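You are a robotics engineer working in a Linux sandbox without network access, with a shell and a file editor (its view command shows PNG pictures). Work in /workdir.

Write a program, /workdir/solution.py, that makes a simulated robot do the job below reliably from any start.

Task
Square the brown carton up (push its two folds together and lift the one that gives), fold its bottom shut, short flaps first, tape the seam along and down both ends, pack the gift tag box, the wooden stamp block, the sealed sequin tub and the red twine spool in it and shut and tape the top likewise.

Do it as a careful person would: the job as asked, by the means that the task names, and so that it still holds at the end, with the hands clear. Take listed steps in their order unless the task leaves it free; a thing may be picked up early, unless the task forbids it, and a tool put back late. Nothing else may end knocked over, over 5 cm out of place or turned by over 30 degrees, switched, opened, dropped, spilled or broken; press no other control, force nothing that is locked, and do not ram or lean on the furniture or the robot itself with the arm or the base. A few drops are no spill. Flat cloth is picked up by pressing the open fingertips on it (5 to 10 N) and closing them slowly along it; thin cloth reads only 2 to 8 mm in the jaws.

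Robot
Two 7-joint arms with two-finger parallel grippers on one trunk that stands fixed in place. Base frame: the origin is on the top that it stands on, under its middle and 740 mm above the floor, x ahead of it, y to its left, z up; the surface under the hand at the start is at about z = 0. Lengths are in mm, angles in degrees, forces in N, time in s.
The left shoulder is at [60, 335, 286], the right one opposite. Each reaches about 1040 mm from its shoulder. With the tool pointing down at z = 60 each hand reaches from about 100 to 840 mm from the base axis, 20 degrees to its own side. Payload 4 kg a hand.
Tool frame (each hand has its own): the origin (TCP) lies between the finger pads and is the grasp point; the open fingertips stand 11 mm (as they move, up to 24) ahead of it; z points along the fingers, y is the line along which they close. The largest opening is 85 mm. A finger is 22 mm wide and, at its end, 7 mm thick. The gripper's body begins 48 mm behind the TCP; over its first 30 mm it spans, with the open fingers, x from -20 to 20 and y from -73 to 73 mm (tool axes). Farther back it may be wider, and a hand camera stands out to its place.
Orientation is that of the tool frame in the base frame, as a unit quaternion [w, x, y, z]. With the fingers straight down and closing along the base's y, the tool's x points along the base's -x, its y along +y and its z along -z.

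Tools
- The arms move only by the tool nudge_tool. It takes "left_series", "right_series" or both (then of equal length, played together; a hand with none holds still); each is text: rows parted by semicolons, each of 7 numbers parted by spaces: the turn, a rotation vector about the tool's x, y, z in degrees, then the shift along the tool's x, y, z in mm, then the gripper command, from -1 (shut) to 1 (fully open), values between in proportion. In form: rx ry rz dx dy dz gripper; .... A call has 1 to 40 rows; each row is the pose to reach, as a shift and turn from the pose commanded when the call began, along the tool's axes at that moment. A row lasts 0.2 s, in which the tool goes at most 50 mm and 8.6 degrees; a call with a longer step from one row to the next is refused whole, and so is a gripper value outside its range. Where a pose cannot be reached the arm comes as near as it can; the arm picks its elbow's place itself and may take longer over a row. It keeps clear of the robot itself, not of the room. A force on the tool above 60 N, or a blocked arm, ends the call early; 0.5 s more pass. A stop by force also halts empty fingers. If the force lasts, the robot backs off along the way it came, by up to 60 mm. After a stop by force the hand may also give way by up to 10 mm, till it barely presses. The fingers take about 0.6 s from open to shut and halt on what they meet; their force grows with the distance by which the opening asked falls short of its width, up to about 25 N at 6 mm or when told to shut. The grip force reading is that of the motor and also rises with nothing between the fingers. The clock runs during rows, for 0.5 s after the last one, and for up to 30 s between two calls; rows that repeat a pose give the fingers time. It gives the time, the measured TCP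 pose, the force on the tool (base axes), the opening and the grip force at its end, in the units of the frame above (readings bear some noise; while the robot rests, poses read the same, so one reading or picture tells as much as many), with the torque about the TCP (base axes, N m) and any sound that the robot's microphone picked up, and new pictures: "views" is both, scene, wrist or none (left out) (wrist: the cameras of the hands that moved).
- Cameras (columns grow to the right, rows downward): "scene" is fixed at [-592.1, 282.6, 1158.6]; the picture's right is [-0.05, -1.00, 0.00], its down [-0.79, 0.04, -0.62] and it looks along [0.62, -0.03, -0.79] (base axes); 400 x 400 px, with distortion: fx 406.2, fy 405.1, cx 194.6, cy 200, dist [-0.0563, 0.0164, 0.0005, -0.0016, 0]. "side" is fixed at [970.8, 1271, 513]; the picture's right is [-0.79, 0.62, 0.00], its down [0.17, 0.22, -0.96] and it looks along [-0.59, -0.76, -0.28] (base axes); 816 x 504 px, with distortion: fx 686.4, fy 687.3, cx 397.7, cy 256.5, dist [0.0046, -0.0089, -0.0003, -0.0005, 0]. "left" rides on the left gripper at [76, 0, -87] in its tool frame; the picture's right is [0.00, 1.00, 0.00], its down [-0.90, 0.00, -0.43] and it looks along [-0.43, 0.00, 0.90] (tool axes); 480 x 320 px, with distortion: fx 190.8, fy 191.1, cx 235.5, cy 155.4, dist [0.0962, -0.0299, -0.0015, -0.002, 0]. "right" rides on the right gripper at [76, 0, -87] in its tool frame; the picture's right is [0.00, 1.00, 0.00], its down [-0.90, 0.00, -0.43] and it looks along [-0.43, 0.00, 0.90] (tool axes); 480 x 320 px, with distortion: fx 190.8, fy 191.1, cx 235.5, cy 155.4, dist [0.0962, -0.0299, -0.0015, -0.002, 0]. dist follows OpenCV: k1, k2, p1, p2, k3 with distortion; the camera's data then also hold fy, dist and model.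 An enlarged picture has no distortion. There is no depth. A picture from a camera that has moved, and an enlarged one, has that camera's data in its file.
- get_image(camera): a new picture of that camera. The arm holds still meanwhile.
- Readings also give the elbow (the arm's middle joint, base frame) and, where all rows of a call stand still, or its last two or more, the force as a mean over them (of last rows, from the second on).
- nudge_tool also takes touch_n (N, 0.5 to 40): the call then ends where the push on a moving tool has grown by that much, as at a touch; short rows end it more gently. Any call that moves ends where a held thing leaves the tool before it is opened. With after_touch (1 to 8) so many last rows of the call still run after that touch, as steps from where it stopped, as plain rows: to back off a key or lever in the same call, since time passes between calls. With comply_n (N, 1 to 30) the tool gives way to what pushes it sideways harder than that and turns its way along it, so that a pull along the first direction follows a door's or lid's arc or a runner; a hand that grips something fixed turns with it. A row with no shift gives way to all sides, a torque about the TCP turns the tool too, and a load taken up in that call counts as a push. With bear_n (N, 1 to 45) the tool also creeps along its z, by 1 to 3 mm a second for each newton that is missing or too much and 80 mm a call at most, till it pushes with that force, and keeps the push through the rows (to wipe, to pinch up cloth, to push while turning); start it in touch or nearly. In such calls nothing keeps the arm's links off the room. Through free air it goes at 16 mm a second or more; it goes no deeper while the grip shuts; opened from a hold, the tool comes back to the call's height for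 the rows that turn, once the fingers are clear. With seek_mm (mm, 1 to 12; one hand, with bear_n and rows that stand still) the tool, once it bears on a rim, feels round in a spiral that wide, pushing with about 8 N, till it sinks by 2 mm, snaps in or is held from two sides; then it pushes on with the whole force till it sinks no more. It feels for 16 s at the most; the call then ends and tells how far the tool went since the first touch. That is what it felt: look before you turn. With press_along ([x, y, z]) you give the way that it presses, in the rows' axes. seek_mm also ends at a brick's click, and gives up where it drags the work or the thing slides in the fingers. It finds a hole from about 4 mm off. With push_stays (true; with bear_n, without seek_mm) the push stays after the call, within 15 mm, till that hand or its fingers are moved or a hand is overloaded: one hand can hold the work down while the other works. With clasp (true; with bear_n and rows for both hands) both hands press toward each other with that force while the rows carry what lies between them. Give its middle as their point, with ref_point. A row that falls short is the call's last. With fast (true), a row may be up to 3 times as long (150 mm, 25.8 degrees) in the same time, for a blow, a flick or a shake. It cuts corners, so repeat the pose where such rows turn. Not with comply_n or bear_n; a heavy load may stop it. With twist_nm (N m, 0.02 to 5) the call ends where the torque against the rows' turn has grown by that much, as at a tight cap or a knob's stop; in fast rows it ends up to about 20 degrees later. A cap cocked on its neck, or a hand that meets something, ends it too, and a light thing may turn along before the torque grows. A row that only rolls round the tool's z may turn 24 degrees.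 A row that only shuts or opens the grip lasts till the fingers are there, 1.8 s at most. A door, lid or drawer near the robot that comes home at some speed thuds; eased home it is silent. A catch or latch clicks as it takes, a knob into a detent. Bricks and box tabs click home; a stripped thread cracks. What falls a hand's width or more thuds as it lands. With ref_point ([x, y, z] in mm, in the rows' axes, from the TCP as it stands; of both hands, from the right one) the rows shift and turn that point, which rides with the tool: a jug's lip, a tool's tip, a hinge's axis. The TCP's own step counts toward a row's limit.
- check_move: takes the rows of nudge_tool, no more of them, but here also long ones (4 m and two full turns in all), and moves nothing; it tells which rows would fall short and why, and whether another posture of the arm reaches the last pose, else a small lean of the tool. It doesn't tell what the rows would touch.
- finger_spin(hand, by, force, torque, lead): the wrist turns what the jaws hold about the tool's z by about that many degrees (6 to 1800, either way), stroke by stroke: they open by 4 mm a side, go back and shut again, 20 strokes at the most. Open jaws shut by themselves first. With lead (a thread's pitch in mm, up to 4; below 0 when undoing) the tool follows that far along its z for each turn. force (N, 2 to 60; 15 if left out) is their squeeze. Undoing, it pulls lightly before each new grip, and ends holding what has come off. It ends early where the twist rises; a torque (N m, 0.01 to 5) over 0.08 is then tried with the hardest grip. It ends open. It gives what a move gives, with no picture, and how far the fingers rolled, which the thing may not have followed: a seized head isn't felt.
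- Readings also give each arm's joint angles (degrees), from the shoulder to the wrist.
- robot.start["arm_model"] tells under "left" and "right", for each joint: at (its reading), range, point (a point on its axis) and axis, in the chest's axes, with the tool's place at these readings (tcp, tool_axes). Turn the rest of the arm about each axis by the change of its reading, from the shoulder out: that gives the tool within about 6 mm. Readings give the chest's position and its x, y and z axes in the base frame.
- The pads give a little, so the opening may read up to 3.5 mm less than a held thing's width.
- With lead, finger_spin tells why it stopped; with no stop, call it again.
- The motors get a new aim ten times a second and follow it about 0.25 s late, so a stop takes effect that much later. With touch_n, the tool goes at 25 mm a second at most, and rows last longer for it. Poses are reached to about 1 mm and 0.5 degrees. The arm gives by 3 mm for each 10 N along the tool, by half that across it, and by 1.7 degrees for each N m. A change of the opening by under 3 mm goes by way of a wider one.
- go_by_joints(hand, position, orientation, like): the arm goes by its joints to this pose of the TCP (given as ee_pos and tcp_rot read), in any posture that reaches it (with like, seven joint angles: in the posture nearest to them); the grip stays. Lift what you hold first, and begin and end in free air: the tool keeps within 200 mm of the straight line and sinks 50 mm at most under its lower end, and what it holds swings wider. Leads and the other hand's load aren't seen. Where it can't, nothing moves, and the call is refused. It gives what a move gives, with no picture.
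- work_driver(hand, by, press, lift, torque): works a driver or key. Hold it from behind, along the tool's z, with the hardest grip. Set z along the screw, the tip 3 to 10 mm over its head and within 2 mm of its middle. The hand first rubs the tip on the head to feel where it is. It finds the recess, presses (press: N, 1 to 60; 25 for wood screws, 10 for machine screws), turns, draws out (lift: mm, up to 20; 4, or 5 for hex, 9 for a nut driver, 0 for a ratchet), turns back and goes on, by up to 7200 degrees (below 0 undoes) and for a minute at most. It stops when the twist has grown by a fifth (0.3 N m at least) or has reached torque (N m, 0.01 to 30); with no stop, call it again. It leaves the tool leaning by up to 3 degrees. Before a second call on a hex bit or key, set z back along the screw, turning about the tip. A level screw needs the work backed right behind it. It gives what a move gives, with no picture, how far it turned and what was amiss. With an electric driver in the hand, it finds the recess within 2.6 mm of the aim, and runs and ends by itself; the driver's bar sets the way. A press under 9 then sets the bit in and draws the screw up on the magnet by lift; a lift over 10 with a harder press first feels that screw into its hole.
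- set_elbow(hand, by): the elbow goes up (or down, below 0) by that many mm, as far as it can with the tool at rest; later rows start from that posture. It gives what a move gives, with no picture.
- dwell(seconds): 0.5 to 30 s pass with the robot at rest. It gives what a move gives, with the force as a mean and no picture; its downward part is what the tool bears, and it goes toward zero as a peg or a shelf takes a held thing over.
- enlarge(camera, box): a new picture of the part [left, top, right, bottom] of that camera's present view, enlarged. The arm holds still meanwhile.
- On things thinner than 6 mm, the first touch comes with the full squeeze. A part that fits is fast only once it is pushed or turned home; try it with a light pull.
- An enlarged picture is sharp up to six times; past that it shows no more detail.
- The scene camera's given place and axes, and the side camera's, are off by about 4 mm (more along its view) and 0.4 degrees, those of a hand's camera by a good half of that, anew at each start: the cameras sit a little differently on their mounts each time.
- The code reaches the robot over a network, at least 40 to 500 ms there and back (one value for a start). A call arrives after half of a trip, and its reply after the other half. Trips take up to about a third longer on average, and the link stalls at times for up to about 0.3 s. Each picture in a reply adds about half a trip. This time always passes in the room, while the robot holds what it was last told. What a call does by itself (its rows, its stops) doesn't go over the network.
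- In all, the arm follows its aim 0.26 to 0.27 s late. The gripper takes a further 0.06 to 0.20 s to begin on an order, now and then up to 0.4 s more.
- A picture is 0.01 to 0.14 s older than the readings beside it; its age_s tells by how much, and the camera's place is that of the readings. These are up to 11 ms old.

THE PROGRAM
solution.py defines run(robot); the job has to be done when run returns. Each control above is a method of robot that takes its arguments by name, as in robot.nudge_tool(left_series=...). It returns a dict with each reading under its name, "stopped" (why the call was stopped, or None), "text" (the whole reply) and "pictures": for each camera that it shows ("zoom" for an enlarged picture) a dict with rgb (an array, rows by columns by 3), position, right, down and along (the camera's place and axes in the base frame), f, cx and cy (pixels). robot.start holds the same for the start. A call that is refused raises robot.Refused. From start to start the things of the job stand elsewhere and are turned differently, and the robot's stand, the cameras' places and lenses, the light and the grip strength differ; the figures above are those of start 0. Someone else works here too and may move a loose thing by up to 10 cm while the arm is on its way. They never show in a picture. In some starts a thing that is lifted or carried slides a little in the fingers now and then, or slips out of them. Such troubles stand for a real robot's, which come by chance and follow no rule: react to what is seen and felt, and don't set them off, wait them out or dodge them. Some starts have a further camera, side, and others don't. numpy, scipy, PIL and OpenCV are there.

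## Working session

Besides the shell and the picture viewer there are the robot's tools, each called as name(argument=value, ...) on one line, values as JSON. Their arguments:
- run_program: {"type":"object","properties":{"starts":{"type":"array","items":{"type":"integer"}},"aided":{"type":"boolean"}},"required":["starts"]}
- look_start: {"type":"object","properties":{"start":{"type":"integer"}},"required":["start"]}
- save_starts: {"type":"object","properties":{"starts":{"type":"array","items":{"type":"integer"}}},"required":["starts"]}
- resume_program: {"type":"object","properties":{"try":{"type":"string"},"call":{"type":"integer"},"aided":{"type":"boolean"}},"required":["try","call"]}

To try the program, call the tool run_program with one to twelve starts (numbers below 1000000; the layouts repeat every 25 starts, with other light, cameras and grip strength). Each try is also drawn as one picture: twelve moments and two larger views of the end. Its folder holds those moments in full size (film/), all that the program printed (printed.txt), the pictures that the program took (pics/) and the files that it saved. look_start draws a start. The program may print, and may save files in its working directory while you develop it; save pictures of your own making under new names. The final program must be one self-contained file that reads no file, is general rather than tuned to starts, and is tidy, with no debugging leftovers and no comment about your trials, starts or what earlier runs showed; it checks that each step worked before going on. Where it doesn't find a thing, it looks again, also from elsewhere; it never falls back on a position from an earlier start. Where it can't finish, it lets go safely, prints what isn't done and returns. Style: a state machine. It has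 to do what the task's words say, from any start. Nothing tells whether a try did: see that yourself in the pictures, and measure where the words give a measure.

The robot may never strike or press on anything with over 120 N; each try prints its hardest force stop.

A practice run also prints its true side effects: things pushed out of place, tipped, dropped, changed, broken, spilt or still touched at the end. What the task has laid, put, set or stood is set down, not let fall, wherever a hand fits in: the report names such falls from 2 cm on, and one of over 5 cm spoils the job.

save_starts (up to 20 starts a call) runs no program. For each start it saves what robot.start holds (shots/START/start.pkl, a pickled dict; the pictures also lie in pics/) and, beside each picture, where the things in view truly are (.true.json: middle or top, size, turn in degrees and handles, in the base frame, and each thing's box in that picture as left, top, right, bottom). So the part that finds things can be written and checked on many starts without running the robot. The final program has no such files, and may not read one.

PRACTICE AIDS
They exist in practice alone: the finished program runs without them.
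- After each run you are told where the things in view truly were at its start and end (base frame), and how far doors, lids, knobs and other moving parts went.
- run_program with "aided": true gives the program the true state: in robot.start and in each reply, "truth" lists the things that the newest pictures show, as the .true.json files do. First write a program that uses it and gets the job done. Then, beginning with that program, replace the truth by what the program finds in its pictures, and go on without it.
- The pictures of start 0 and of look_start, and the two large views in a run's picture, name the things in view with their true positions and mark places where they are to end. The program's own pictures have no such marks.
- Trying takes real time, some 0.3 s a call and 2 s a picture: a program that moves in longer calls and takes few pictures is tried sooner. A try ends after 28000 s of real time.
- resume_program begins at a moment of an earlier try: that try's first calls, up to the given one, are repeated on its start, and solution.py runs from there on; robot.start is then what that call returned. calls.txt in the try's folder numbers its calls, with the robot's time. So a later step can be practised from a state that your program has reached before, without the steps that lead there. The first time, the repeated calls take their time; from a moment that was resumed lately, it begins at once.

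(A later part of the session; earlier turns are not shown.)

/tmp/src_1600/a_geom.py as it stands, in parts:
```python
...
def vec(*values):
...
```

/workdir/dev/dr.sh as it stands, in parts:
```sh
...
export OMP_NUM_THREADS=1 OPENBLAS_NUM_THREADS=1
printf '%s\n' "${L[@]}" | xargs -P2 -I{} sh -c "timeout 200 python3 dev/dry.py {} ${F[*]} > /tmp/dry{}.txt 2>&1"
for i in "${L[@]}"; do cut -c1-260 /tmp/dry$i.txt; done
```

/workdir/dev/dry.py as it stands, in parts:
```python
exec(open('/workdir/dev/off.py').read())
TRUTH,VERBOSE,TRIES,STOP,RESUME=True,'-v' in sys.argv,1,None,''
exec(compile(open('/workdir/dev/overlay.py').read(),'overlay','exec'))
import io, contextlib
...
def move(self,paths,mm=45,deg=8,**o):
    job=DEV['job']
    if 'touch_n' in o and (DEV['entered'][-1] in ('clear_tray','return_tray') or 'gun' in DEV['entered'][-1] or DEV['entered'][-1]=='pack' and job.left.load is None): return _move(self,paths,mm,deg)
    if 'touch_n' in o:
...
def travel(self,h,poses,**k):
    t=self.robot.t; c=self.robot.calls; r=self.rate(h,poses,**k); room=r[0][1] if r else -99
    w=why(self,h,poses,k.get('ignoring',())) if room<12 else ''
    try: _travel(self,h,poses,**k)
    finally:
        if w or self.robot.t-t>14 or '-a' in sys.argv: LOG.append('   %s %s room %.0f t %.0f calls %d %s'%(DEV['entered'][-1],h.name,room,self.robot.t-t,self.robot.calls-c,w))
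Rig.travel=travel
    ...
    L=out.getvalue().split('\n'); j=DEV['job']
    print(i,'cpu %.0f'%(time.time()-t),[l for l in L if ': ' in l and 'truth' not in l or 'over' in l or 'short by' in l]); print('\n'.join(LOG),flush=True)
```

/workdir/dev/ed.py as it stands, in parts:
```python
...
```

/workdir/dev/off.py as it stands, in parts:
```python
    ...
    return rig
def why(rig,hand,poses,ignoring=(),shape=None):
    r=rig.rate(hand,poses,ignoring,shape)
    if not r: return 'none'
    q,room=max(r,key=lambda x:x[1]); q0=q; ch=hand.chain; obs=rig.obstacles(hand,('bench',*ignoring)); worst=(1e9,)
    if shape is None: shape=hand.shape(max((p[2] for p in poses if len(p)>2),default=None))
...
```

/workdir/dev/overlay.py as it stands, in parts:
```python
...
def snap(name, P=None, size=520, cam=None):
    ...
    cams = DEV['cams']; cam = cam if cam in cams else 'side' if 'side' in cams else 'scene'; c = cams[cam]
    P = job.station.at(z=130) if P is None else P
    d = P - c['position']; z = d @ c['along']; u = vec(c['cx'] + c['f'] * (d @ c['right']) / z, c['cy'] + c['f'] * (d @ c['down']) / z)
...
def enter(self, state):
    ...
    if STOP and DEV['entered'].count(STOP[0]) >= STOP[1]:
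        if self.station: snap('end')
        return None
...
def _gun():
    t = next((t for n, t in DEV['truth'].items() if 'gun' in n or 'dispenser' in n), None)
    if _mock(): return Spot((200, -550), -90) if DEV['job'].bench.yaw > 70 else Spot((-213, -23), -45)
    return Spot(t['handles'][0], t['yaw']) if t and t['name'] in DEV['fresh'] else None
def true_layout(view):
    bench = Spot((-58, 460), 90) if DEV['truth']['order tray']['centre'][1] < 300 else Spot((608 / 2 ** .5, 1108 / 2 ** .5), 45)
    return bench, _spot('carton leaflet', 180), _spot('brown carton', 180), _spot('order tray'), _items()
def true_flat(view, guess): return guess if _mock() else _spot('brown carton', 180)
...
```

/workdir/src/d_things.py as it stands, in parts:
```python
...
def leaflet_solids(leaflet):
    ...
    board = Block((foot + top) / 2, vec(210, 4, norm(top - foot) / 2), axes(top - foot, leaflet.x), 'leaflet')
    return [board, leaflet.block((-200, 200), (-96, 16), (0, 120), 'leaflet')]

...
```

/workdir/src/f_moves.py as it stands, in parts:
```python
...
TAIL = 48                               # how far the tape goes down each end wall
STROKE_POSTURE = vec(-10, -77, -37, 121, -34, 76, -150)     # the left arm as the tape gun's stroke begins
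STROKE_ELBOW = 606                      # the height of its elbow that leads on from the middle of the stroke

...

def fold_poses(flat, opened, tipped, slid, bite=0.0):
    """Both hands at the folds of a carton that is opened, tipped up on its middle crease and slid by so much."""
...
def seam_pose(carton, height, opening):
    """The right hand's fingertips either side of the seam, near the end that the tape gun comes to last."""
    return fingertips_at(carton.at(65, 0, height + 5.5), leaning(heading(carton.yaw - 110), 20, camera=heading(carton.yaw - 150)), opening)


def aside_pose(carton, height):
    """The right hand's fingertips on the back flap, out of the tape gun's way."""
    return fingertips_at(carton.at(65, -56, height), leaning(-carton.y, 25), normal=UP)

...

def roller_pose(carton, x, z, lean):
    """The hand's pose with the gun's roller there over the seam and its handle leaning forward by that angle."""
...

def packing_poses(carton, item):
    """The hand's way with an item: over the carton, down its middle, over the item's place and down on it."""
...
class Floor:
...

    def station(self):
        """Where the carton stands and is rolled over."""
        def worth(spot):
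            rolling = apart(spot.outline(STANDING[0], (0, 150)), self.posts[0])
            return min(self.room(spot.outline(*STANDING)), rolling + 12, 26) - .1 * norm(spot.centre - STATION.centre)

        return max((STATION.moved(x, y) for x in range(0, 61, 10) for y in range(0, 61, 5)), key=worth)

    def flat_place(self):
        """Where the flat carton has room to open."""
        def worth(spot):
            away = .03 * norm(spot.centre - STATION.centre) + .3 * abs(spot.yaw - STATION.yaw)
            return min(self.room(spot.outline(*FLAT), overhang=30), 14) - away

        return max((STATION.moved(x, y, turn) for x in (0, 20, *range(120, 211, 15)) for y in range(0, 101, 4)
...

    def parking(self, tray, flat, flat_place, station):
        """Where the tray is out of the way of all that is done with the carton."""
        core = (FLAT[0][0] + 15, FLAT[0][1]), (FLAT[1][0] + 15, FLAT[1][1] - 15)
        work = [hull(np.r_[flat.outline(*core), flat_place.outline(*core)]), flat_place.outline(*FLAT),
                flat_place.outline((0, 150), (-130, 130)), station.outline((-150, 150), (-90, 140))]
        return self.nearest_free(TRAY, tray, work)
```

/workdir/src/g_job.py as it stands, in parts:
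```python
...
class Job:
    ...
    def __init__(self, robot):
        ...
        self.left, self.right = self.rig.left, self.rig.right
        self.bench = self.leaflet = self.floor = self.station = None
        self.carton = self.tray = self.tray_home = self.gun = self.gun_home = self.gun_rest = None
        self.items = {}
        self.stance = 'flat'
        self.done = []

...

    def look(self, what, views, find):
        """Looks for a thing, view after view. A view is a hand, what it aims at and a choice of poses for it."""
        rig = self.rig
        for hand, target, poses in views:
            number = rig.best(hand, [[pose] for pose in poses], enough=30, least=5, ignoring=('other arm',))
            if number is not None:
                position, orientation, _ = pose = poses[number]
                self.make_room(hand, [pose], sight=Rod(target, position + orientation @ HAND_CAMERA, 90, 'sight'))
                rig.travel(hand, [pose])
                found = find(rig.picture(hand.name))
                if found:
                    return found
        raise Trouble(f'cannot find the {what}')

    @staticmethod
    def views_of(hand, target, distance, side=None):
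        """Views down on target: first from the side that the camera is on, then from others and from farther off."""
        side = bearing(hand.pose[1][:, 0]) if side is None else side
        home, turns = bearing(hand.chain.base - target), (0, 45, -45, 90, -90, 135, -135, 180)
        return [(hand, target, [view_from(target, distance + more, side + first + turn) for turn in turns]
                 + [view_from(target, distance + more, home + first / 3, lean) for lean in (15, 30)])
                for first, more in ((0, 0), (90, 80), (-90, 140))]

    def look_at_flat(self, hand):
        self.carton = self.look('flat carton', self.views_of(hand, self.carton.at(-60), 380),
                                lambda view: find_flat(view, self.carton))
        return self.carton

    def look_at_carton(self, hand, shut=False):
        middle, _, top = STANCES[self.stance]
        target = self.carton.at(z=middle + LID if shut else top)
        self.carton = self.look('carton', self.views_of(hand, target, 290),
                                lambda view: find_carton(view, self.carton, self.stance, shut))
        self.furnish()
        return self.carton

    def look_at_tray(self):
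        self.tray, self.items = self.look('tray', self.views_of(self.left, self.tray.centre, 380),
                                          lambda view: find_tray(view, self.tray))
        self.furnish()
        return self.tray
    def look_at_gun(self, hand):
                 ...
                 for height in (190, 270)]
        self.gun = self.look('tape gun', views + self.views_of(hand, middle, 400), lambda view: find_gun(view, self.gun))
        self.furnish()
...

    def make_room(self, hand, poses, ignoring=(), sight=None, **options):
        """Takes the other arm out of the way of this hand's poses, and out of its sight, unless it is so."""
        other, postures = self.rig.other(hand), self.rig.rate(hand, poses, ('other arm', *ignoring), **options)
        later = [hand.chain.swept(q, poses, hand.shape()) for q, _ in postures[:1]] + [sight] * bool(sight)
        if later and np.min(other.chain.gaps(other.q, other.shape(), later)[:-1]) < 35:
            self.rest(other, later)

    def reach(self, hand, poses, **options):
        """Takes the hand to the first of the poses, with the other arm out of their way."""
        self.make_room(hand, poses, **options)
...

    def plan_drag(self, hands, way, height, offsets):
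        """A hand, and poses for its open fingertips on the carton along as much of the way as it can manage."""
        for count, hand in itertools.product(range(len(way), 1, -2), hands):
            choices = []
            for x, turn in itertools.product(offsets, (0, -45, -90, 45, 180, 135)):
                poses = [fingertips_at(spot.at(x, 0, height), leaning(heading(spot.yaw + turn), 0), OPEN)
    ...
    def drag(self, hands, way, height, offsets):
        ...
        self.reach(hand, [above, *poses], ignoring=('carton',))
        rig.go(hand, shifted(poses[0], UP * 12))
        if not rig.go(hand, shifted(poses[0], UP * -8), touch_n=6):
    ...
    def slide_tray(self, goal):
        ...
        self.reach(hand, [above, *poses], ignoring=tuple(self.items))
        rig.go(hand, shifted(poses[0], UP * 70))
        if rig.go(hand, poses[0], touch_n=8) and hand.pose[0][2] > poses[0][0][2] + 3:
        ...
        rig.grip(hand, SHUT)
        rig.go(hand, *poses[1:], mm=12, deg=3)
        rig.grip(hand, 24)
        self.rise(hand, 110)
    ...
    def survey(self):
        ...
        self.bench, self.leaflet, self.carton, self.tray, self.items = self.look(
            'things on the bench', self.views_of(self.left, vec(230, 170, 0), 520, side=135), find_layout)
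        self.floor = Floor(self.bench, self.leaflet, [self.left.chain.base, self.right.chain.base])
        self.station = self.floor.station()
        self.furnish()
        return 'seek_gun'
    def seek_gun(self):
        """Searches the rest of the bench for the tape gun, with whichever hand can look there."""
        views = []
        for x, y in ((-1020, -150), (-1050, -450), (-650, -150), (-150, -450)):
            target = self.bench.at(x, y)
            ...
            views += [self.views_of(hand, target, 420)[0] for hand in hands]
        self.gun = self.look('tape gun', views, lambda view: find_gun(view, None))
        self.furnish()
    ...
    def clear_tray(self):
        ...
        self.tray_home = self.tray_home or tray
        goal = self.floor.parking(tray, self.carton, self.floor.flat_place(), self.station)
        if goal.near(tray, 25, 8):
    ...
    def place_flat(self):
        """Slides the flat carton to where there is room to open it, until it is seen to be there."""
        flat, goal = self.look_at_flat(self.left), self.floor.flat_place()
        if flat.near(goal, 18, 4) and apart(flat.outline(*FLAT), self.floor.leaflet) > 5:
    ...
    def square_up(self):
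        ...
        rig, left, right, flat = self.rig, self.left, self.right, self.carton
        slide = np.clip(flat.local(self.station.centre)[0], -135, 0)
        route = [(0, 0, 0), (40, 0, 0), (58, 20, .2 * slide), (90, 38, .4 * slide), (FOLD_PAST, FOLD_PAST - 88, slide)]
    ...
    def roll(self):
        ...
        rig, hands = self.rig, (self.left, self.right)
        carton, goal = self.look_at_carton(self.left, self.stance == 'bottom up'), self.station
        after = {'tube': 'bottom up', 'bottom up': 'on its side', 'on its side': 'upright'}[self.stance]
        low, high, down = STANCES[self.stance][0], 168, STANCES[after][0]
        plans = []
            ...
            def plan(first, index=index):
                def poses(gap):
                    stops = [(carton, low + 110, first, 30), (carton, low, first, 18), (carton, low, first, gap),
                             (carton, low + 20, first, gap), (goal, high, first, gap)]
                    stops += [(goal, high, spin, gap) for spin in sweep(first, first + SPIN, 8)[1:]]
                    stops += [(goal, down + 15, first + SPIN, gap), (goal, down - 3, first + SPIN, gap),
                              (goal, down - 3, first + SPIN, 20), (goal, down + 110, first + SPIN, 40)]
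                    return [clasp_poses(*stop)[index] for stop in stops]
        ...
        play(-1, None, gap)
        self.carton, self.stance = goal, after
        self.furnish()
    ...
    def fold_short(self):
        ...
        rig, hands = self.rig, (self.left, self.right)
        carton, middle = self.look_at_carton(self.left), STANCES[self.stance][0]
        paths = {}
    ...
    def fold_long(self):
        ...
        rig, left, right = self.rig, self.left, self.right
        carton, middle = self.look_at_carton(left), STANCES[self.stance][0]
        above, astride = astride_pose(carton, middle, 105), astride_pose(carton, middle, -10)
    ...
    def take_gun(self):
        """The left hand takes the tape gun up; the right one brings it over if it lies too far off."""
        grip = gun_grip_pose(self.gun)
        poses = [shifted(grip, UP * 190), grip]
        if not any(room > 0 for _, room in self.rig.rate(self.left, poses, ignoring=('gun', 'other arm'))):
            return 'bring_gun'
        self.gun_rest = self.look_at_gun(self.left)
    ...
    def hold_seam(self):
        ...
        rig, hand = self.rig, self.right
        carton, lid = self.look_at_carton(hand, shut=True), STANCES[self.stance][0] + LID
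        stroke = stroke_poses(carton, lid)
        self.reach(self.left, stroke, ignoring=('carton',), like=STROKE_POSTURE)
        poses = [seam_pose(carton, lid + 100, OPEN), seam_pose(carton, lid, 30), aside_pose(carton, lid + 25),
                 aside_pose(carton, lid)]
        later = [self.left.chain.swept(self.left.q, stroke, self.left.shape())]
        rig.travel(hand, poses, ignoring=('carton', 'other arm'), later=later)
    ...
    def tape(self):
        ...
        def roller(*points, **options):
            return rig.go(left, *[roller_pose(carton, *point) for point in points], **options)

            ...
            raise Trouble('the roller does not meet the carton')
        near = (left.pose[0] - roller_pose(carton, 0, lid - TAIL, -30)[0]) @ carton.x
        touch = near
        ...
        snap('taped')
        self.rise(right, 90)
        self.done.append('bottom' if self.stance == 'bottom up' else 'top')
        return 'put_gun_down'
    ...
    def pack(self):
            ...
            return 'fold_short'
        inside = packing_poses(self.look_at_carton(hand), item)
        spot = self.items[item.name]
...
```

run_program(starts=[13], aided=true)

```text
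start 13: the program ran to its end; ended at 109 s after 54 calls; force stops 0; side effects: none; picture: runs/061_start13/film.png
truly, at the start (base frame, mm): brown carton middle [113.0, 198.0, 2.0], turned -135.0 degrees; gift tag box middle [307.0, 579.0, 20.0], turned 48.0 degrees; brown carton inside top [82.0, 230.0, 79.0], turned -135.0 degrees; wooden stamp block middle [396.0, 427.0, 16.0], turned 41.0 degrees; sealed sequin tub middle [458.0, 497.0, 29.0], turned 45.0 degrees; red twine spool middle [375.0, 526.0, 34.0], turned -135.0 degrees; carton leaflet middle [325.0, -14.0, 133.0], turned -135.0 degrees; order tray middle [371.0, 515.0, 5.0], turned 45.0 degrees
truly, at the end (base frame, mm): brown carton middle [113.0, 198.0, 2.0], turned -135.0 degrees; gift tag box middle [307.0, 579.0, 20.0], turned 48.0 degrees; brown carton inside top [82.0, 230.0, 79.0], turned -135.0 degrees; wooden stamp block middle [396.0, 427.0, 16.0], turned 41.0 degrees; sealed sequin tub middle [458.0, 497.0, 29.0], turned 45.0 degrees; red twine spool middle [375.0, 526.0, 34.0], turned -135.0 degrees; carton leaflet middle [325.0, -14.0, 133.0], turned -135.0 degrees; brown carton left top flap middle [198.0, 163.0, 8.0], turned to 0.0 degrees (shut 90.0, open 0.0); brown carton front top flap middle [176.0, 135.0, 2.0], turned to 0.0 degrees (shut 90.0, open 0.0); brown carton left wall middle [138.0, 223.0, 8.0], turned to 2.0 degrees (shut 90.0, open 0.0); brown carton left bottom flap middle [78.0, 283.0, 8.0], turned to 0.0 degrees (shut 90.0, open 0.0); brown carton back top flap middle [70.0, 29.0, 11.0], turned to 0.0 degrees (shut 90.0, open 0.0); brown carton front bottom flap middle [50.0, 261.0, 2.0], turned to 0.0 degrees (shut 90.0, open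 0.0); brown carton back wall middle [7.0, 92.0, 11.0], turned to 178.0 degrees (shut 90.0, open 0.0); brown carton back bottom flap middle [-56.0, 155.0, 11.0], turned to 0.0 degrees (shut 90.0, open 0.0)
truly, parts that move: brown carton left top flap turns from 90 (shut) to 0 (open) degrees: 0 at the start, 0 to 0 on the way, 0 at the end; brown carton left wall turns from 90 (shut) to 0 (open) degrees: 2 at the start, 2 to 2 on the way, 2 at the end; brown carton front top flap turns from 90 (shut) to 0 (open) degrees: 0 at the start, 0 to 0 on the way, 0 at the end; brown carton left bottom flap turns from 90 (shut) to 0 (open) degrees: 0 at the start, 0 to 0 on the way, 0 at the end; brown carton back top flap turns from 90 (shut) to 0 (open) degrees: 0 at the start, 0 to 0 on the way, 0 at the end; brown carton back wall turns from 90 (shut) to 0 (open) degrees: 178 at the start, 178 to 178 on the way, 178 at the end; brown carton back bottom flap turns from 90 (shut) to 0 (open) degrees: 0 at the start, 0 to 0 on the way, 0 at the end; brown carton right bottom flap turns from 90 (shut) to 0 (open) degrees: -0 at the start, -0 to -0 on the way, -0 at the end
probe:  420 24 45 0 err 1.5 F [ 0.1 -1.1  0.1] model 48 [  -4.  -82.  -53.  139.  -43.   60. -154.] 2.1
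probe:  420 24 45 1 err 1.1 F [-0.1  0.5  0. ] model 40 [  -3.  -71.  -38.  135.  -34.   62. -151.] 2.4
probe:  420 24 45 2 err 0.9 F [ 0.9 -0.3  0.5] model 21 [   6.  -50.   -9.  141.  -26.   51. -135.] 3.1
probe:  420 24 45 3 err 1.3 F [-0.4  0.8 -0.7] model 53 [  12.  -41.    8.  140.  -22.   49. -127.] 2.2
probe:  420 24 45 4 err 0.2 F [ 0.  -0.2 -0.3] model 73 [  17.  -33.   25.  136.  -22.   51. -117.] 1.9
probe:  420 8 45 0 err 0.3 F [-0.5 -0.6 -0.8] model 43 [  -2.  -84.  -50.  139.  -41.   63. -155.] 2.1
probe:  420 8 45 1 err 1.5 F [-0.1  0.6  0. ] model 29 [  -0.  -72.  -36.  135.  -32.   64. -152.] 2.4
probe:  420 8 45 2 err 1.0 F [-0.6 -0.6  0.3] model 10 [   8.  -52.   -7.  141.  -22.   53. -138.] 3.1
probe:  420 8 45 3 err 0.6 F [-0.2 -0.5  0.3] model 40 [  14.  -44.   11.  140.  -18.   51. -130.] 2.0
probe:  420 8 45 4 err 1.2 F [-0.3 -1.   0.3] model 59 [  22.  -37.   28.  136.  -17.   51. -122.] 1.8
probe:  420 -4 45 0 err 0.4 F [-0.2  1.   0.2] model 36 [  -0.  -86.  -49.  139.  -40.   65. -156.] 2.0
probe:  420 -4 45 1 err 1.1 F [-0.3 -0.5  0. ] model 23 [   1.  -74.  -35.  135.  -30.   66. -153.] 2.5
probe:  420 -4 45 2 err 63.1 F [ 0.4  1.3 -0.6] model -4 [   4.  -66.  -24.  139.  -26.   60. -148.] 1.8
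probe:  420 -4 45 a pose is out of reach
probe:  420 -14 45 0 err 0.7 F [-0.8  0.4 -0.3] model 29 [  -0.  -89.  -45.  139.  -39.   70. -154.] 2.0
probe:  420 -14 45 1 err 1.0 F [ 0.8 -0.2 -0.3] model 19 [   0.  -76.  -32.  135.  -31.   69. -150.] 2.5
probe:  420 -14 45 a pose is out of reach
probe:  430 -8 50 0 err 1.5 F [-0.6 -0.3 -0.1] model 43 [  -8.  -87.  -49.  138.  -42.   66. -154.] 2.1
probe:  430 -8 50 1 err 1.0 F [0.2 0.1 0.1] model 34 [  -7.  -74.  -35.  134.  -33.   67. -150.] 2.5
probe:  430 -8 50 2 err 1.1 F [ 0.4 -1.4 -1. ] model 5 [   6.  -53.   -8.  141.  -21.   53. -142.] 3.5
probe:  430 -8 50 3 err 0.8 F [-0.1  0.   0.1] model 35 [  12.  -46.   10.  140.  -16.   51. -134.] 2.0
probe:  430 -8 50 4 err 1.3 F [-0.5  0.2 -0.5] model 52 [  19.  -39.   27.  136.  -14.   52. -127.] 1.8
probe:  440 -20 52 0 err 0.7 F [ 0.4 -0.8 -0.2] model 38 [  -9.  -86.  -48.  139.  -40.   67. -154.] 2.0
probe:  440 -20 52 1 err 0.7 F [-0.7 -0.1 -0.1] model 26 [  -7.  -74.  -34.  135.  -32.   66. -151.] 2.5
probe:  440 -20 52 a pose is out of reach
== over at call 54, t 109 seek_gun
```

```bash
cd /workdir && python3 - <<'E'
exec(open('/workdir/dev/ed.py').read())
with Ed('src/f_moves.py') as e:
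    e.cut("STROKE_POSTURE =","STROKE_ELBOW",'''# Postures of the left arm from which the whole stroke of the tape gun can be made.
STROKE_POSTURES = vec([-1, -72, -50, 125, -28, 66, -164], [-10, -80, -40, 125, -37, 74, -150],
                      [-20, -88, -30, 125, -43, 85, -138])
''')
    e.cut("def roller_pose(","def packing_poses",'''def roller_pose(carton, x, z, lean, tilt):
    """The hand's pose with the gun's roller there over the seam, its handle leaning forward and tilted back."""
    gun = rot(carton.x, tilt) @ axes(carton.y, -UP * cos(lean) - carton.x * sin(lean))
    return carton.at(x, 0, z) + gun @ (GUN_GRIP[0] - ROLLER), gun @ GUN_GRIP[1]


def stroke_poses(carton, lid, tilt):
    """The first half of the tape gun's stroke: up the near end wall and along the seam."""
    wall, top = HALF_LENGTH + ROLLER_RADIUS, lid + ROLLER_RADIUS
    points = ((-wall - 30, lid, -30), (-wall, lid - TAIL, -30), (-wall, top, -24), (-104, top, -19), (-85, top, -15),
              (-65, top, -10), (0, top, 0))
    return [roller_pose(carton, *point, tilt) for point in points]


''')
    e.cut("    def station(self):","    def flat_place",'''    def station(self):
        """Where the carton stands while it is shut and packed."""
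        return max((STATION.moved(0, y) for y in range(0, 61, 2)),
                   key=lambda spot: min(self.room(spot.outline(*STANDING)), 12) - .1 * norm(spot.centre - STATION.centre))

    def rolling_place(self):
        """Where the carton can be rolled over clear of the left arm's foot."""
        def worth(spot):
            rolling = apart(spot.outline(STANDING[0], (0, 150)), self.posts[0])
            return min(self.room(spot.outline(*STANDING)), rolling + 12, 24) - .1 * norm(spot.centre - STATION.centre)

        return max((STATION.moved(x, y) for x in range(0, 61, 10) for y in range(0, 61, 5)), key=worth)

''')
    e.rep("def parking(self, tray, flat, flat_place, station):","def parking(self, tray, flat):")
    e.rep('''        core = (FLAT''','''        flat_place, rolling_place = self.flat_place(), self.rolling_place()
        core = (FLAT''').rep("station.outline((-150, 150), (-90, 140))]","rolling_place.outline((-150, 150), (-110, 140))]")
with Ed('src/g_job.py') as e:
    e.rep("self.floor.parking(tray, self.carton, self.floor.flat_place(), self.station)","self.floor.parking(tray, self.carton)")
    e.rep("slide = np.clip(flat.local(self.station.centre)[0], -135, 0)","slide = np.clip(flat.local(self.floor.rolling_place().centre)[0], -135, 0)")
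    e.rep('''        carton, goal = self.look_at_carton(self.left, self.stance == 'bottom up'), self.station
        after = {'tube': 'bottom up', 'bottom up': 'on its side', 'on its side': 'upright'}[self.stance]
''','''        carton, over = self.look_at_carton(self.stance == 'bottom up'), self.floor.rolling_place()
        after = {'tube': 'bottom up', 'bottom up': 'on its side', 'on its side': 'upright'}[self.stance]
        goal = over if after == 'on its side' else self.station
''')
    e.rep("(goal, high, first, gap)]","(over, high, first, gap)]").rep("stops += [(goal, high, spin, gap)","stops += [(over, high, spin, gap)")
    e.rep("stops += [(goal, down + 15, first + SPIN, gap), (goal, down - 3, first + SPIN, gap),\n                              (goal, down - 3, first + SPIN, 20), (goal, down + 110, first + SPIN, 40)]",
          "stops += [(goal, down + by, first + SPIN, apart_by)\n                              for by, apart_by in ((40, gap), (15, gap), (-3, gap), (-3, 20), (110, 40))]")
    e.cut("    def look(self, what","    def look_at_tray",'''    def look(self, what, views, find):
        """Looks for a thing, view after view. A view is a hand, what it aims at and a choice of poses for it."""
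        rig = self.rig
        for hand, target, poses in views:
            number = rig.best(hand, [[pose] for pose in poses], enough=30, least=5, ignoring=('other arm',))
            if number is None:
                continue
            position, orientation, _ = pose = poses[number]
            try:
                self.make_room(hand, [pose], sight=Rod(target, position + orientation @ HAND_CAMERA, 70, 'sight'))
                rig.travel(hand, [pose])
            except Trouble as trouble:
                print(f'looking for the {what}: {trouble}')
                continue
            found = find(rig.picture(hand.name))
            if found:
                return found
        raise Trouble(f'cannot find the {what}')

    def views_of(self, target, distance, hand=None, side=None):
        """Views down on target, the nearer free hand's first; then from other sides and from farther off."""
        hands = [hand] if hand else [hand for hand in (self.left, self.right) if hand.load is None]
        hands.sort(key=lambda hand: norm(hand.chain.base - target))
        views = []
        for (turn, more), hand in itertools.product(((0, 0), (90, 80), (-90, 140)), hands):
            first, home = bearing(hand.pose[1][:, 0]) if side is None else side, bearing(hand.chain.base - target)
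            poses = [view_from(target, distance + more, first + turn + by) for by in (0, 45, -45, 90, -90, 135, -135, 180)]
            views.append((hand, target, poses + [view_from(target, distance + more, home + turn / 3, lean) for lean in (15, 30)]))
        return views

    def look_at_flat(self):
        self.carton = self.look('flat carton', self.views_of(self.carton.at(-60), 380),
                                lambda view: find_flat(view, self.carton))
        return self.carton

    def look_at_carton(self, shut=False):
        middle, _, top = STANCES[self.stance]
        target = self.carton.at(z=middle + LID if shut else top)
        self.carton = self.look('carton', self.views_of(target, 290),
                                lambda view: find_carton(view, self.carton, self.stance, shut))
        self.furnish()
        return self.carton

''')
    e.rep("self.views_of(self.left, self.tray.centre, 380)","self.views_of(self.tray.centre, 380)").rep("self.views_of(hand, middle, 400)","self.views_of(middle, 400, hand)")
    e.rep("self.views_of(self.left, vec(230, 170, 0), 520, side=135)","self.views_of(vec(230, 170, 0), 520, self.left, 135)")
    e.cut("        views = []\n        for x, y in ((-1020","        self.gun = self.look('tape gun', views, lambda view: find_gun(view, None))",'''        places = (-1020, -150), (-1050, -450), (-650, -150), (-150, -450)
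        views = [view for place in places for view in self.views_of(self.bench.at(*place), 420)[:2]]
''')
    e.rep("self.views_of(hand, spot.at(z=item.size[2]), 260)","self.views_of(spot.at(z=item.size[2]), 260, hand)")
    e.rep("self.look_at_flat(self.left)","self.look_at_flat()").rep("self.look_at_carton(self.left)","self.look_at_carton()").rep("self.look_at_carton(left)","self.look_at_carton()").rep("self.look_at_carton(hand, shut=True)","self.look_at_carton(shut=True)").rep("self.look_at_carton(hand)","self.look_at_carton()").rep("self.look_at_carton(self.left, shut=True)","self.look_at_carton(shut=True)")
    e.rep('''        stroke = stroke_poses(carton, lid)
        self.reach(self.left, stroke, ignoring=('carton',), like=STROKE_POSTURE)
''','''        strokes = [stroke_poses(carton, lid, tilt) for tilt in range(9)]
        self.tilt = rig.best(self.left, strokes, enough=9, least=0, ignoring=('carton', 'other arm'), like=STROKE_POSTURES)
        if self.tilt is None:
            raise Trouble('the tape gun cannot be run over the carton there')
        stroke = strokes[self.tilt]
        print('tilt', self.tilt)
        self.reach(self.left, stroke, ignoring=('carton',), like=STROKE_POSTURES)
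''')
    e.rep("roller_pose(carton, *point) for","roller_pose(carton, *point, self.tilt) for").rep("roller_pose(carton, 0, lid - TAIL, -30)","roller_pose(carton, 0, lid - TAIL, -30, self.tilt)")
    e.rep("        self.stance = 'flat'\n","        self.stance, self.tilt = 'flat', 0\n")
with Ed('dev/dry.py') as e:
    e.rep("or 'short by' in l]","or 'short by' in l or l.startswith('tilt')]")
    e.rep("w=why(self,h,poses,k.get('ignoring',())) if room<12 else ''","w=why(self,h,poses,k.get('ignoring',()),k.get('shape'),k.get('like'),k.get('later',())) if room<9 else ''").rep("self.robot.t-t>14","self.robot.t-t>20")
with Ed('dev/off.py') as e:
    e.rep("def why(rig,hand,poses,ignoring=(),shape=None):\n    r=rig.rate(hand,poses,ignoring,shape)","def why(rig,hand,poses,ignoring=(),shape=None,like=None,later=()):\n    r=rig.rate(hand,poses,ignoring,shape,like,later)").rep("obs=rig.obstacles(hand,('bench',*ignoring))","obs=rig.obstacles(hand,('bench',*ignoring))+list(later)")
E
dev/dr.sh 4 22 6 23 5 16 8 10
```

```text
4 cpu 16 ['tilt 0', 'short by 20 mm and 0 degrees right[-130.  -67. -128.   -1.  101. -109.   74.]', 'tape: a pose is out of reach', 'Given up. Done: []', '== over at call 170, t 377 tape']
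   place_flat right room 6 t 4 calls 2 6 other arm ball 16 step 4/9 [ -94  -44 -164   76  -12   62  -63]
   hold_seam right room -2 t 7 calls 2 -2 later ball 30 step 4/9 [-114  -62 -118   15  105 -101   17]
   play:115 < move:63 < move:15 < go:69 < rise:130 < tape:526 < enter:31 < enter:64 < run:21
22 cpu 17 ['tilt 0', 'short by 20 mm and 0 degrees right[-128.  -66. -114.    1.   88. -108.   74.]', 'tape: a pose is out of reach', 'Given up. Done: []', '== over at call 163, t 355 tape']
   place_flat right room -3 t 11 calls 4 -3 other arm ball 16 step 7/10 [ -75  -34 -158   97  -15   52  -78]
   place_flat right room -3 t 6 calls 4 -2 other arm ball 16 step 4/9 [ -92  -46 -164   73  -13   64  -70]
   hold_seam right room -2 t 8 calls 2 -2 later ball 30 step 4/9 [-114  -65  -84   12   71 -105   14]
   play:115 < move:63 < move:15 < go:69 < rise:130 < tape:526 < enter:31 < enter:64 < run:21
6 cpu 54 ['tilt 0', 'tilt 0', 'short by 20 mm and 0 degrees left[  54.   30.   12.  146.  -49.    8. -122.]', 'return_tray: a pose is out of reach', "Given up. Done: ['bottom', 'gift tag box', 'wooden stamp block', 'sealed sequin tub', 'red twine spool', 'top'
   hold_seam right room -2 t 3 calls 1 -2 later ball 30 step 4/9 [-115  -59 -127   22  -64   98 -157]
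   put_gun_down left room 8 t 14 calls 4 8 other arm ball 17 step 3/5 [ -96  -66 -153   38  -56   36   41]
   pack left room -7 t 7 calls 2 -7 leaflet ball 30 step 3/4 [  10   81 -102   42   81  114  -52]
   hold_seam right room -2 t 7 calls 2 -2 later ball 30 step 4/9 [-109  -61 -122   38  113  -90   33]
   return_tray left room -9 t 6 calls 4 -1 carton ball 35 step 10/12 [-124  -42 -127   93  -37   63  -75]
   play:115 < move:63 < move:15 < go:69 < slide_tray:211 < return_tray:604 < enter:31 < enter:64 < run:21
23 cpu 65 ['tilt 0', 'tilt 0', '== over at call 447, t 984 finish']
   hold_seam right room -2 t 3 calls 1 -2 later ball 30 step 4/9 [-115  -59 -128   22  -64   98 -157]
   put_gun_down left room 8 t 13 calls 4 8 other arm ball 17 step 3/5 [ -96  -66 -153   38  -56   36   41]
   pack left room 4 t 12 calls 3 4 leaflet ball 23 step 3/4 [  9  73 -87  70  88  94  90]
   hold_seam right room -2 t 7 calls 2 -2 later ball 30 step 4/9 [-109  -61 -122   38  -67   90 -147]
5 cpu 21 ['tilt 0', 'short by 20 mm and 0 degrees right[-130.  -67. -133.   -0.  107. -109.   75.]', 'tape: a pose is out of reach', 'Given up. Done: []', '== over at call 175, t 367 tape']
   place_flat right room 3 t 10 calls 5 3 other arm ball 16 step 7/10 [ -80  -34 -164   95  -11   52 -129]
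   place_flat right room 6 t 2 calls 1 6 other arm ball 16 step 4/9 [ -93  -46 -163   72  -14   64  -71]
   hold_seam right room -2 t 7 calls 2 -2 later ball 30 step 4/9 [-115  -61 -123   18  -69  100 -161]
   play:115 < move:63 < move:15 < go:69 < rise:130 < tape:526 < enter:31 < enter:64 < run:21
16 cpu 18 ['tilt 0', 'short by 20 mm and 0 degrees right[-130.  -67. -133.   -0.  107. -109.   75.]', 'tape: a pose is out of reach', 'Given up. Done: []', '== over at call 165, t 356 tape']
   place_flat right room 8 t 5 calls 3 10 other arm ball 16 step 4/9 [ -92  -45 -162   74  -14   63  -73]
   hold_seam right room -2 t 8 calls 2 -2 later ball 30 step 4/9 [-115  -61 -123   17  111 -100   19]
   play:115 < move:63 < move:15 < go:69 < rise:130 < tape:526 < enter:31 < enter:64 < run:21
8 cpu 24 ['tilt 0', 'pack: the right hand cannot get there', "Given up. Done: ['bottom']", '== over at call 216, t 469 pack']
   hold_seam right room -2 t 5 calls 1 -2 later ball 30 step 4/9 [-116  -58 -135   21  123  -97   21]
   roll right room 9 t 7 calls 3 9 mast ball 9 step 29/33 [ -85  -16 -168  109   36   32  139]
   choose:160 < rest:115 < make_room:122 < reach:126 < pack:572 < enter:31 < enter:64 < run:21
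10 cpu 40 ['tilt 0', 'tilt 0', '== over at call 418, t 855 finish']
   place_flat right room 3 t 11 calls 4 3 other arm ball 16 step 7/11 [ -79  -37 -159   91  -15   55  -77]
   hold_seam right room -2 t 5 calls 1 -2 later ball 30 step 4/9 [-116  -58 -136   21  123  -97   21]
   roll right room 9 t 10 calls 5 9 mast ball 9 step 29/33 [ -85  -16 -168  109   36   32  139]
   hold_seam right room -2 t 7 calls 2 -2 later ball 30 step 4/9 [-108  -63 -115   38  106  -93   33]
   make_way right room 26 t 21 calls 14 
```

```bash
cd /workdir && python3 - <<'E'
exec(open('/workdir/dev/ed.py').read())
with Ed('src/d_things.py') as e:
    e.rep("leaflet.block((-200, 200), (-96, 16)","leaflet.block((-135, 135), (-96, 16)")
with Ed('src/f_moves.py') as e:
    e.rep("carton.at(65, 0, height + 5.5), leaning(heading(carton.yaw - 110), 20, camera=heading(carton.yaw - 150)), opening)","carton.at(48, 0, height + 5.5), orientation, opening)")
    e.rep('''comes to last."""
''','''comes to last."""
    orientation = leaning(heading(carton.yaw - 110), 20, camera=heading(carton.yaw - 150))
''').rep("carton.at(65, -56, height)","carton.at(48, -56, height)")
with Ed('src/g_job.py') as e:
    e.rep("self.left.chain.swept(self.left.q, stroke, ","self.left.chain.swept(self.left.q, stroke[:-1], ")
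    e.rep("        self.rise(right, 90)\n","        rig.go(right, shifted(right.pose, UP * 25), shifted(right.pose, UP * 80 - carton.x * 70))\n")
    e.cut("    def make_room(self","    def reach(",'''    def make_room(self, hand, poses, ignoring=(), sight=None, **options):
        """Takes the other arm out of the way of this hand's poses, and out of its sight, unless it is so."""
        rig, other = self.rig, self.rig.other(hand)
        alone, together = (rig.rate(hand, poses, (*ignoring, *more), **options) for more in (['other arm'], []))
        cramped = alone and (not together or together[0][1] < min(alone[0][1] - 2, 35))
        if cramped or sight and other.chain.gaps(other.q, other.shape(), [sight])[0].min() < 0:
            self.rest(other, [hand.chain.swept(alone[0][0], poses, hand.shape())] + [sight] * bool(sight))

''')
    e.cut("    def plan_drag(self","        rig.go(hand, shifted(poses[0], UP * 12))",'''    def reach_to_slide(self, hands, way, grips, ignoring):
        """Takes a hand over one of the grips on a thing. Gives it and its poses along as much of the way as it can go."""
        for count, hand in itertools.product(range(len(way), 1, -2), hands):
            choices = []
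            for grip in grips:
                poses = [grip_pose(spot, *grip) for spot in way[:count]]
                choices.append([shifted(poses[0], UP * 110), *poses, shifted(poses[-1], UP * 110)])
            number = self.rig.best(hand, choices, enough=12, least=4, ignoring=('other arm', *ignoring))
            if number is not None:
                self.reach(hand, choices[number], ignoring=ignoring)
                return hand, choices[number][1:-1]
        raise Trouble('no hand can slide it')

    def drag(self, hands, way, height, offsets):
        """Slides the carton along the way, pressing on it at that height and at one of the offsets along it."""
        rig = self.rig
        grips = [((x, 0, height), turn, OPEN) for x, turn in itertools.product(offsets, (0, -45, -90, 45, 180, 135))]
        hand, poses = self.reach_to_slide(hands, way, grips, ('carton',))
''')
    e.cut("        choices = []\n        for (x, y, turn), flip","        rig.go(hand, shifted(poses[0], UP * 70))",'''        grips = [((x, y, TRAY_FLOOR - 10), turn + flip, 24) for x, y, turn in rim for flip in (0, 180)]
        grips = [grip for grip in grips if hand_room(grip_pose(tray, *grip), 24, solids) > 3]
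        _, poses = self.reach_to_slide([hand], way, grips, tuple(self.items))
        goal = way[len(poses) - 1]
'''.replace("TRAY_FLOOR - 10","TRAY_FLOOR + 2.5"))
    e.rep("        rig.go(hand, *poses[1:], mm=12, deg=3)\n","        rig.go(hand, *[pose[:2] for pose in poses[1:]], mm=12, deg=3)\n")
with Ed('src/f_moves.py') as e:
    e.rep("def fold_poses(",'''def grip_pose(spot, point, turn, opening):
    """The fingertips straight down at a point of a thing that is slid along the bench."""
    return fingertips_at(spot.at(*point), leaning(heading(spot.yaw + turn), 0), opening)


def fold_poses(''')
E
dev/dr.sh 4 22 6 23 5 16 8 10
```

```text
4 cpu 22 ['tilt 0', 'pack: no free way for the left arm', "Given up. Done: ['bottom']", '== over at call 226, t 498 pack']
   place_flat right room 7 t 4 calls 2 7 other arm ball 16 step 4/12 [ -98  -43 -171   76   -7   61  -22]
   roll right room -6 t 7 calls 3 -6 mast ball 9 step 30/34 [ -83  -18 -169  106   36   34  137]
   roll right room -10 t 8 calls 3 -10 mast ball 9 step 29/34 [ -88  -26 -171  104   40   28  163]
   pack left room -22 t 0 calls 0 -22 joint 4 step 6/7 [ -53   46 -119  129   51   90   50]
   travel:183 < travel:33 < reach:128 < pack:569 < enter:31 < enter:64 < run:21
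22 cpu 25 ['tilt 0', 'roll: no free way for the right arm', "Given up. Done: ['bottom']", '== over at call 220, t 467 roll']
   place_flat right room -2 t 11 calls 4 -2 other arm ball 16 step 7/13 [ -75  -34 -158   97  -15   52  -78]
   place_flat right room -4 t 7 calls 4 -4 other arm ball 16 step 4/12 [ -92  -46 -164   73  -13   64  -70]
   roll right room -12 t 7 calls 3 -12 mast ball 9 step 29/34 [ -83  -19 -169  105   36   35  136]
   roll right room -15 t 0 calls 0 -15 mast ball 9 step 29/34 [ -91  -27 -176  102   44   31  159]
   travel:183 < travel:33 < roll:351 < enter:31 < enter:64 < run:21
6 cpu 56 ['tilt 0', 'looking for the tape gun: no free way for the left arm', 'looking for the tape gun: no free way for the left arm', 'looking for the tape gun: no free way for the left arm', 'take_gun: cannot find the tape gun', "Given up. Done: ['bottom', 
   look:67 < look_at_gun:103 < take_gun:449 < enter:31 < enter:64 < run:21
23 cpu 73 ['tilt 0', 'looking for the tape gun: no free way for the left arm', 'looking for the tape gun: no free way for the left arm', 'looking for the tape gun: no free way for the left arm', 'take_gun: cannot find the tape gun', "Given up. Done: ['bottom',
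   put_gun_down left room 7 t 11 calls 3 7 other arm ball 15 step 3/5 [ 87  66  32  39 -60  36  41]
   look:67 < look_at_gun:103 < take_gun:449 < enter:31 < enter:64 < run:21
5 cpu 26 ['tilt 0', 'short by 20 mm and 0 degrees left[-32.  64. -78. 146.  91.  76.  23.]', 'pack: a pose is out of reach', "Given up. Done: ['bottom']", '== over at call 227, t 483 pack']
   place_flat right room 3 t 10 calls 5 3 other arm ball 16 step 7/13 [ -80  -34 -164   95  -11   52 -129]
   place_flat right room 6 t 2 calls 1 6 other arm ball 16 step 4/12 [ -93  -46 -163   72  -14   64  -71]
   roll right room -0 t 8 calls 3 -0 mast ball 9 step 29/33 [ -84  -17 -169  107   36   33  138]
   roll right room -3 t 7 calls 2 -3 mast ball 9 step 29/34 [ -72  -27 -148  106   18   23  152]
   pack left room -10 t 6 calls 2 -10 joint 4 step 6/7 [ -51   46 -118  128   52   90   50]
   play:115 < move:63 < move:11 < go:69 < pack:571 < enter:31 < enter:64 < run:21
16 cpu 24 ['tilt 0', 'short by 20 mm and 0 degrees left[-32.  64. -78. 146.  91.  76.  23.]', 'pack: a pose is out of reach', "Given up. Done: ['bottom']", '== over at call 230, t 490 pack']
   place_flat right room 9 t 10 calls 3 9 other arm ball 16 step 7/13 [ -80  -31 -163  101  -12   49  -44]
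   roll right room -0 t 8 calls 3 -0 mast ball 9 step 29/33 [ -84  -17 -169  107   36   33  138]
   roll right room -3 t 7 calls 2 -3 mast ball 9 step 29/34 [ -72  -27 -148  106   18   23  152]
   pack left room -10 t 6 calls 2 -10 joint 4 step 6/7 [ -51   46 -117  128   52   90   50]
   play:115 < move:63 < move:11 < go:69 < pack:571 < enter:31 < enter:64 < run:21
8 cpu 34 ['tilt 0', 'tilt 1', '== over at call 376, t 803 finish']
   roll right room 9 t 10 calls 5 9 mast ball 9 step 29/33 [ -85  -16 -168  109   36   32  139]
10 cpu 28 ['tilt 0', 'tilt 0', '== over at call 393, t 838 finish']
   place_flat right room 4 t 11 calls 4 4 other arm ball 16 step 6/14 [ -79  -37 -159   91  -15   55  -77]
   roll right room 9 t 8 calls 4 9 mast ball 9 step 29/33 [ -85  -16 -168  109   36   32  139]
```

```bash
cd /workdir && cat > dev/x5.py <<'E'
exec(open('/workdir/dev/off.py').read())
for i in (6,23):
  rig=mock_rig(i); T=things(i); t=T['carton leaflet']; F=Floor(true_bench(T),Spot(t['centre'],t['yaw']+180),[vec(60,335,0),vec(60,-335,0)])
  rig.scenery['c']=carton_solids(STATION,'bottom up')
  for x,y,yaw in [(170,-180,-90),(170,-120,-90),(170,-60,-90),(170,0,-90),(150,-60,-75),(190,-60,-105),(200,0,-110),(150,-120,-90),(200,-60,-90)]:
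    g=Spot((x,y),yaw); P=gun_grip_pose(g); out=[]
    for h in (rig.left,rig.right):
        poses=[shifted(P,UP*190-g.x*30),shifted(P,UP*110),P,shifted(P,UP*160)]
        out.append(why(rig,h,poses,('other arm',),hand_balls(52)))
    print(i,x,y,yaw,'floor %.0f'%F.room(g.outline(*GUN)),out)
E
python3 dev/x5.py
```

```text
6 170 -180 -90 floor 11 ['48 mast ball 10 step 5/10 [ -88  -21 -145  130 -115   36  132]', '50 mast ball 9 step 6/10 [ -85  -31 -146  110    7   87 -151]']
6 170 -120 -90 floor 11 ['44 joint 7 step 5/10 [ -86  -16 -136  138 -113   40  137]', '42 mast ball 9 step 6/10 [ -85  -37 -147   99    4   93 -151]']
6 170 -60 -90 floor 17 ['none', '28 carton ball 17 step 5/10 [ -86  -43 -148   87    1  101 -151]']
6 170 0 -90 floor 53 ['none', '-12 carton ball 16 step 5/10 [ -82  -53 -136   73  173 -109   37]']
6 150 -60 -75 floor 42 ['none', '8 bracket ball 31 step 4/10 [ 56  51 -56  90  31 112 162]']
6 190 -60 -105 floor -3 ['-17 carton ball 17 step 5/10 [100  39  90 139 -86  92 142]', '-10 carton ball 16 step 6/10 [ -81  -57 -114   83  -17  110 -132]']
6 200 0 -110 floor 59 ['none', 'none']
6 150 -120 -90 floor -9 ['32 bracket ball 20 step 5/10 [ -90  -14 -147  140 -120   35  142]', '32 bracket ball 20 step 5/10 [ 46  46 -54 100  23 104 157]']
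6 200 -60 -90 floor 46 ['-10 joint 4 step 6/10 [-73 -44 -81 143 -95  90 132]', '7 carton ball 17 step 5/10 [ -89  -44 -148   85    3  100 -148]']
23 170 -180 -90 floor 11 ['48 mast ball 10 step 5/10 [ -88  -21 -145  130 -115   36  132]', '50 mast ball 9 step 6/10 [ -85  -31 -146  110    7   87 -151]']
23 170 -120 -90 floor 11 ['44 joint 7 step 5/10 [ -86  -16 -136  138 -113   40  137]', '43 mast ball 9 step 6/10 [ -85  -37 -147   99    4   93 -151]']
23 170 -60 -90 floor 17 ['none', '28 carton ball 17 step 5/10 [ -86  -43 -148   87    1  101 -151]']
23 170 0 -90 floor 18 ['none', '-12 carton ball 17 step 5/10 [ -82  -53 -136   73   -7  109 -143]']
23 150 -60 -75 floor 30 ['none', '8 bracket ball 31 step 4/10 [ 56  52 -57  90  31 112 162]']
23 190 -60 -105 floor -12 ['-17 carton ball 17 step 5/10 [100  39  90 139 -86  92 142]', '-10 carton ball 16 step 6/10 [ -81  -57 -114   83  -17  110 -132]']
23 200 0 -110 floor -7 ['none', 'none']
23 150 -120 -90 floor -9 ['32 bracket ball 20 step 5/10 [ -90  -14 -147  140 -120   35  142]', '32 bracket ball 20 step 5/10 [ -84  -36 -149  100    3   94 -154]']
23 200 -60 -90 floor -12 ['-10 joint 4 step 6/10 [-73 -44 -81 143 -95  90 131]', '7 carton ball 17 step 5/10 [ -89  -44 -148   85    3  100 -148]']
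```

```bash
cd /workdir && python3 - <<'E'
exec(open('/workdir/dev/ed.py').read())
with Ed('src/f_moves.py') as e:
    e.cut("    def station(self):","    def flat_place","")
    e.rep("        flat_place, rolling_place = self.flat_place(), self.rolling_place()\n","        flat_place = self.flat_place()\n").rep("rolling_place.outline((-150, 150), (-110, 140))","STATION.outline((-150, 150), (-90, 140))")
with Ed('src/g_job.py') as e:
    e.rep("self.floor.rolling_place().centre","STATION.at(x=55)")
    e.rep("carton, over = self.look_at_carton(self.stance == 'bottom up'), self.floor.rolling_place()","carton = self.look_at_carton(self.stance == 'bottom up')")
    e.rep("        goal = over if after == 'on its side' else self.station\n","")
    e.rep("(over, high","(STATION, high",2).rep("[(goal, down + by","[(STATION, down + by").rep("self.carton, self.stance = goal, after","self.carton, self.stance = STATION, after")
    e.rep("((40, gap), (15, gap)","((15, gap)")
    e.rep("(carton, low + 20, first, gap), (STATION","(carton, high, first, gap), (STATION")
    e.rep("        self.station = self.floor.station()\n","").rep("self.floor = self.station = None","self.floor = None").rep("self.station","STATION",0)
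    e.rep('''        self.furnish()
        return 'seek_gun'
''','''        self.furnish()
        return 'seek_gun' if apart(STATION.outline(*STANDING), self.floor.leaflet) > 5 else 'ease_leaflet'

    def ease_leaflet(self):
        """Eases the near end of the leaflet back by the finger's width or two that the carton needs."""
        rig, hand, leaflet = self.rig, self.left, self.leaflet
        by = min(12 - apart(STATION.outline(*STANDING), self.floor.leaflet), 36 - self.eased)
        if by < 3:
            return 'seek_gun'
        clear, pushed = [grip_pose(leaflet, (185, LEAFLET[1][1] + y, 22), 90, SHUT) for y in (20, -15 - by)]
        self.reach(hand, [shifted(clear, UP * 150), clear, pushed], ignoring=('leaflet',))
        rig.go(hand, clear)
        if rig.go(hand, shifted(pushed, leaflet.y * 11), touch_n=12):
            print('The leaflet does not slide.')
        self.eased += by
        rig.go(hand, clear, shifted(clear, UP * 150))
        return 'survey'
''')
    e.rep("self.stance, self.tilt = 'flat', 0","self.stance, self.tilt, self.eased = 'flat', 0, 0.0")
    e.cut("        grip = gun_grip_pose(self.gun)\n        poses = [shifted(grip, UP * 190)","            return 'bring_gun'","        if norm(self.gun.centre - self.left.chain.base) > 680:\n")
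with Ed('dev/overlay.py') as e:
    e.rep("P = job.station.at(z=130)","P = STATION.at(z=130)").rep("if self.station: snap('end')","snap('end')")
    e.rep("    return bench, _spot('carton leaflet', 180),","    return bench, _spot('carton leaflet', 180).moved(y=-DEV['job'].eased * _mock()),")
with Ed('dev/dry.py') as e:
    e.rep("('clear_tray','return_tray')","('clear_tray','return_tray','ease_leaflet')")
E
dev/dr.sh 4 22 6 23 5 16 8 10
```

```text
4 cpu 36 ['tilt 0', 'tilt 0', '== over at call 396, t 835 finish']

22 cpu 34 ['tilt 0', 'tilt 0', '== over at call 431, t 879 finish']
   place_flat right room 9 t 9 calls 4 9 other arm ball 16 step 7/15 [ -79  -33 -165   97  -11   51 -127]
6 cpu 13 ['bring_gun: no free way for the right arm', 'Given up. Done: []', '== over at call 114, t 258 bring_gun']
   bring_gun right room -99 t 0 calls 0 none
   travel:183 < travel:33 < reach:128 < lift_gun:219 < bring_gun:467 < enter:31 < enter:64 < run:21
23 cpu 30 ['bring_gun: no free way for the right arm', 'Given up. Done: []', '== over at call 136, t 300 bring_gun']
   bring_gun right room -99 t 0 calls 0 none
   travel:183 < travel:33 < reach:128 < lift_gun:219 < bring_gun:467 < enter:31 < enter:64 < run:21
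5 cpu 39 ['tilt 0', 'tilt 0', '== over at call 413, t 853 finish']
   place_flat right room 9 t 9 calls 4 9 other arm ball 16 step 7/13 [ -80  -34 -164   95  -11   52 -129]
   place_flat right room 16 t 24 calls 17 
16 cpu 39 ['tilt 0', 'tilt 0', '== over at call 406, t 850 finish']

8 cpu 37 ['tilt 0', 'tilt 0', '== over at call 389, t 828 finish']

10 cpu 38 ['tilt 0', 'tilt 0', '== over at call 380, t 816 finish']
   place_flat right room 4 t 11 calls 4 4 other arm ball 16 step 6/14 [ -79  -37 -159   91  -15   55  -77]
```

```bash
cd /workdir && sed -i 's/Spot((200, -550), -90)/Spot((90, -565), 0)/' dev/overlay.py && python3 dev/build.py truth stop=clear_tray tries=1
```

```text
(no output)
```

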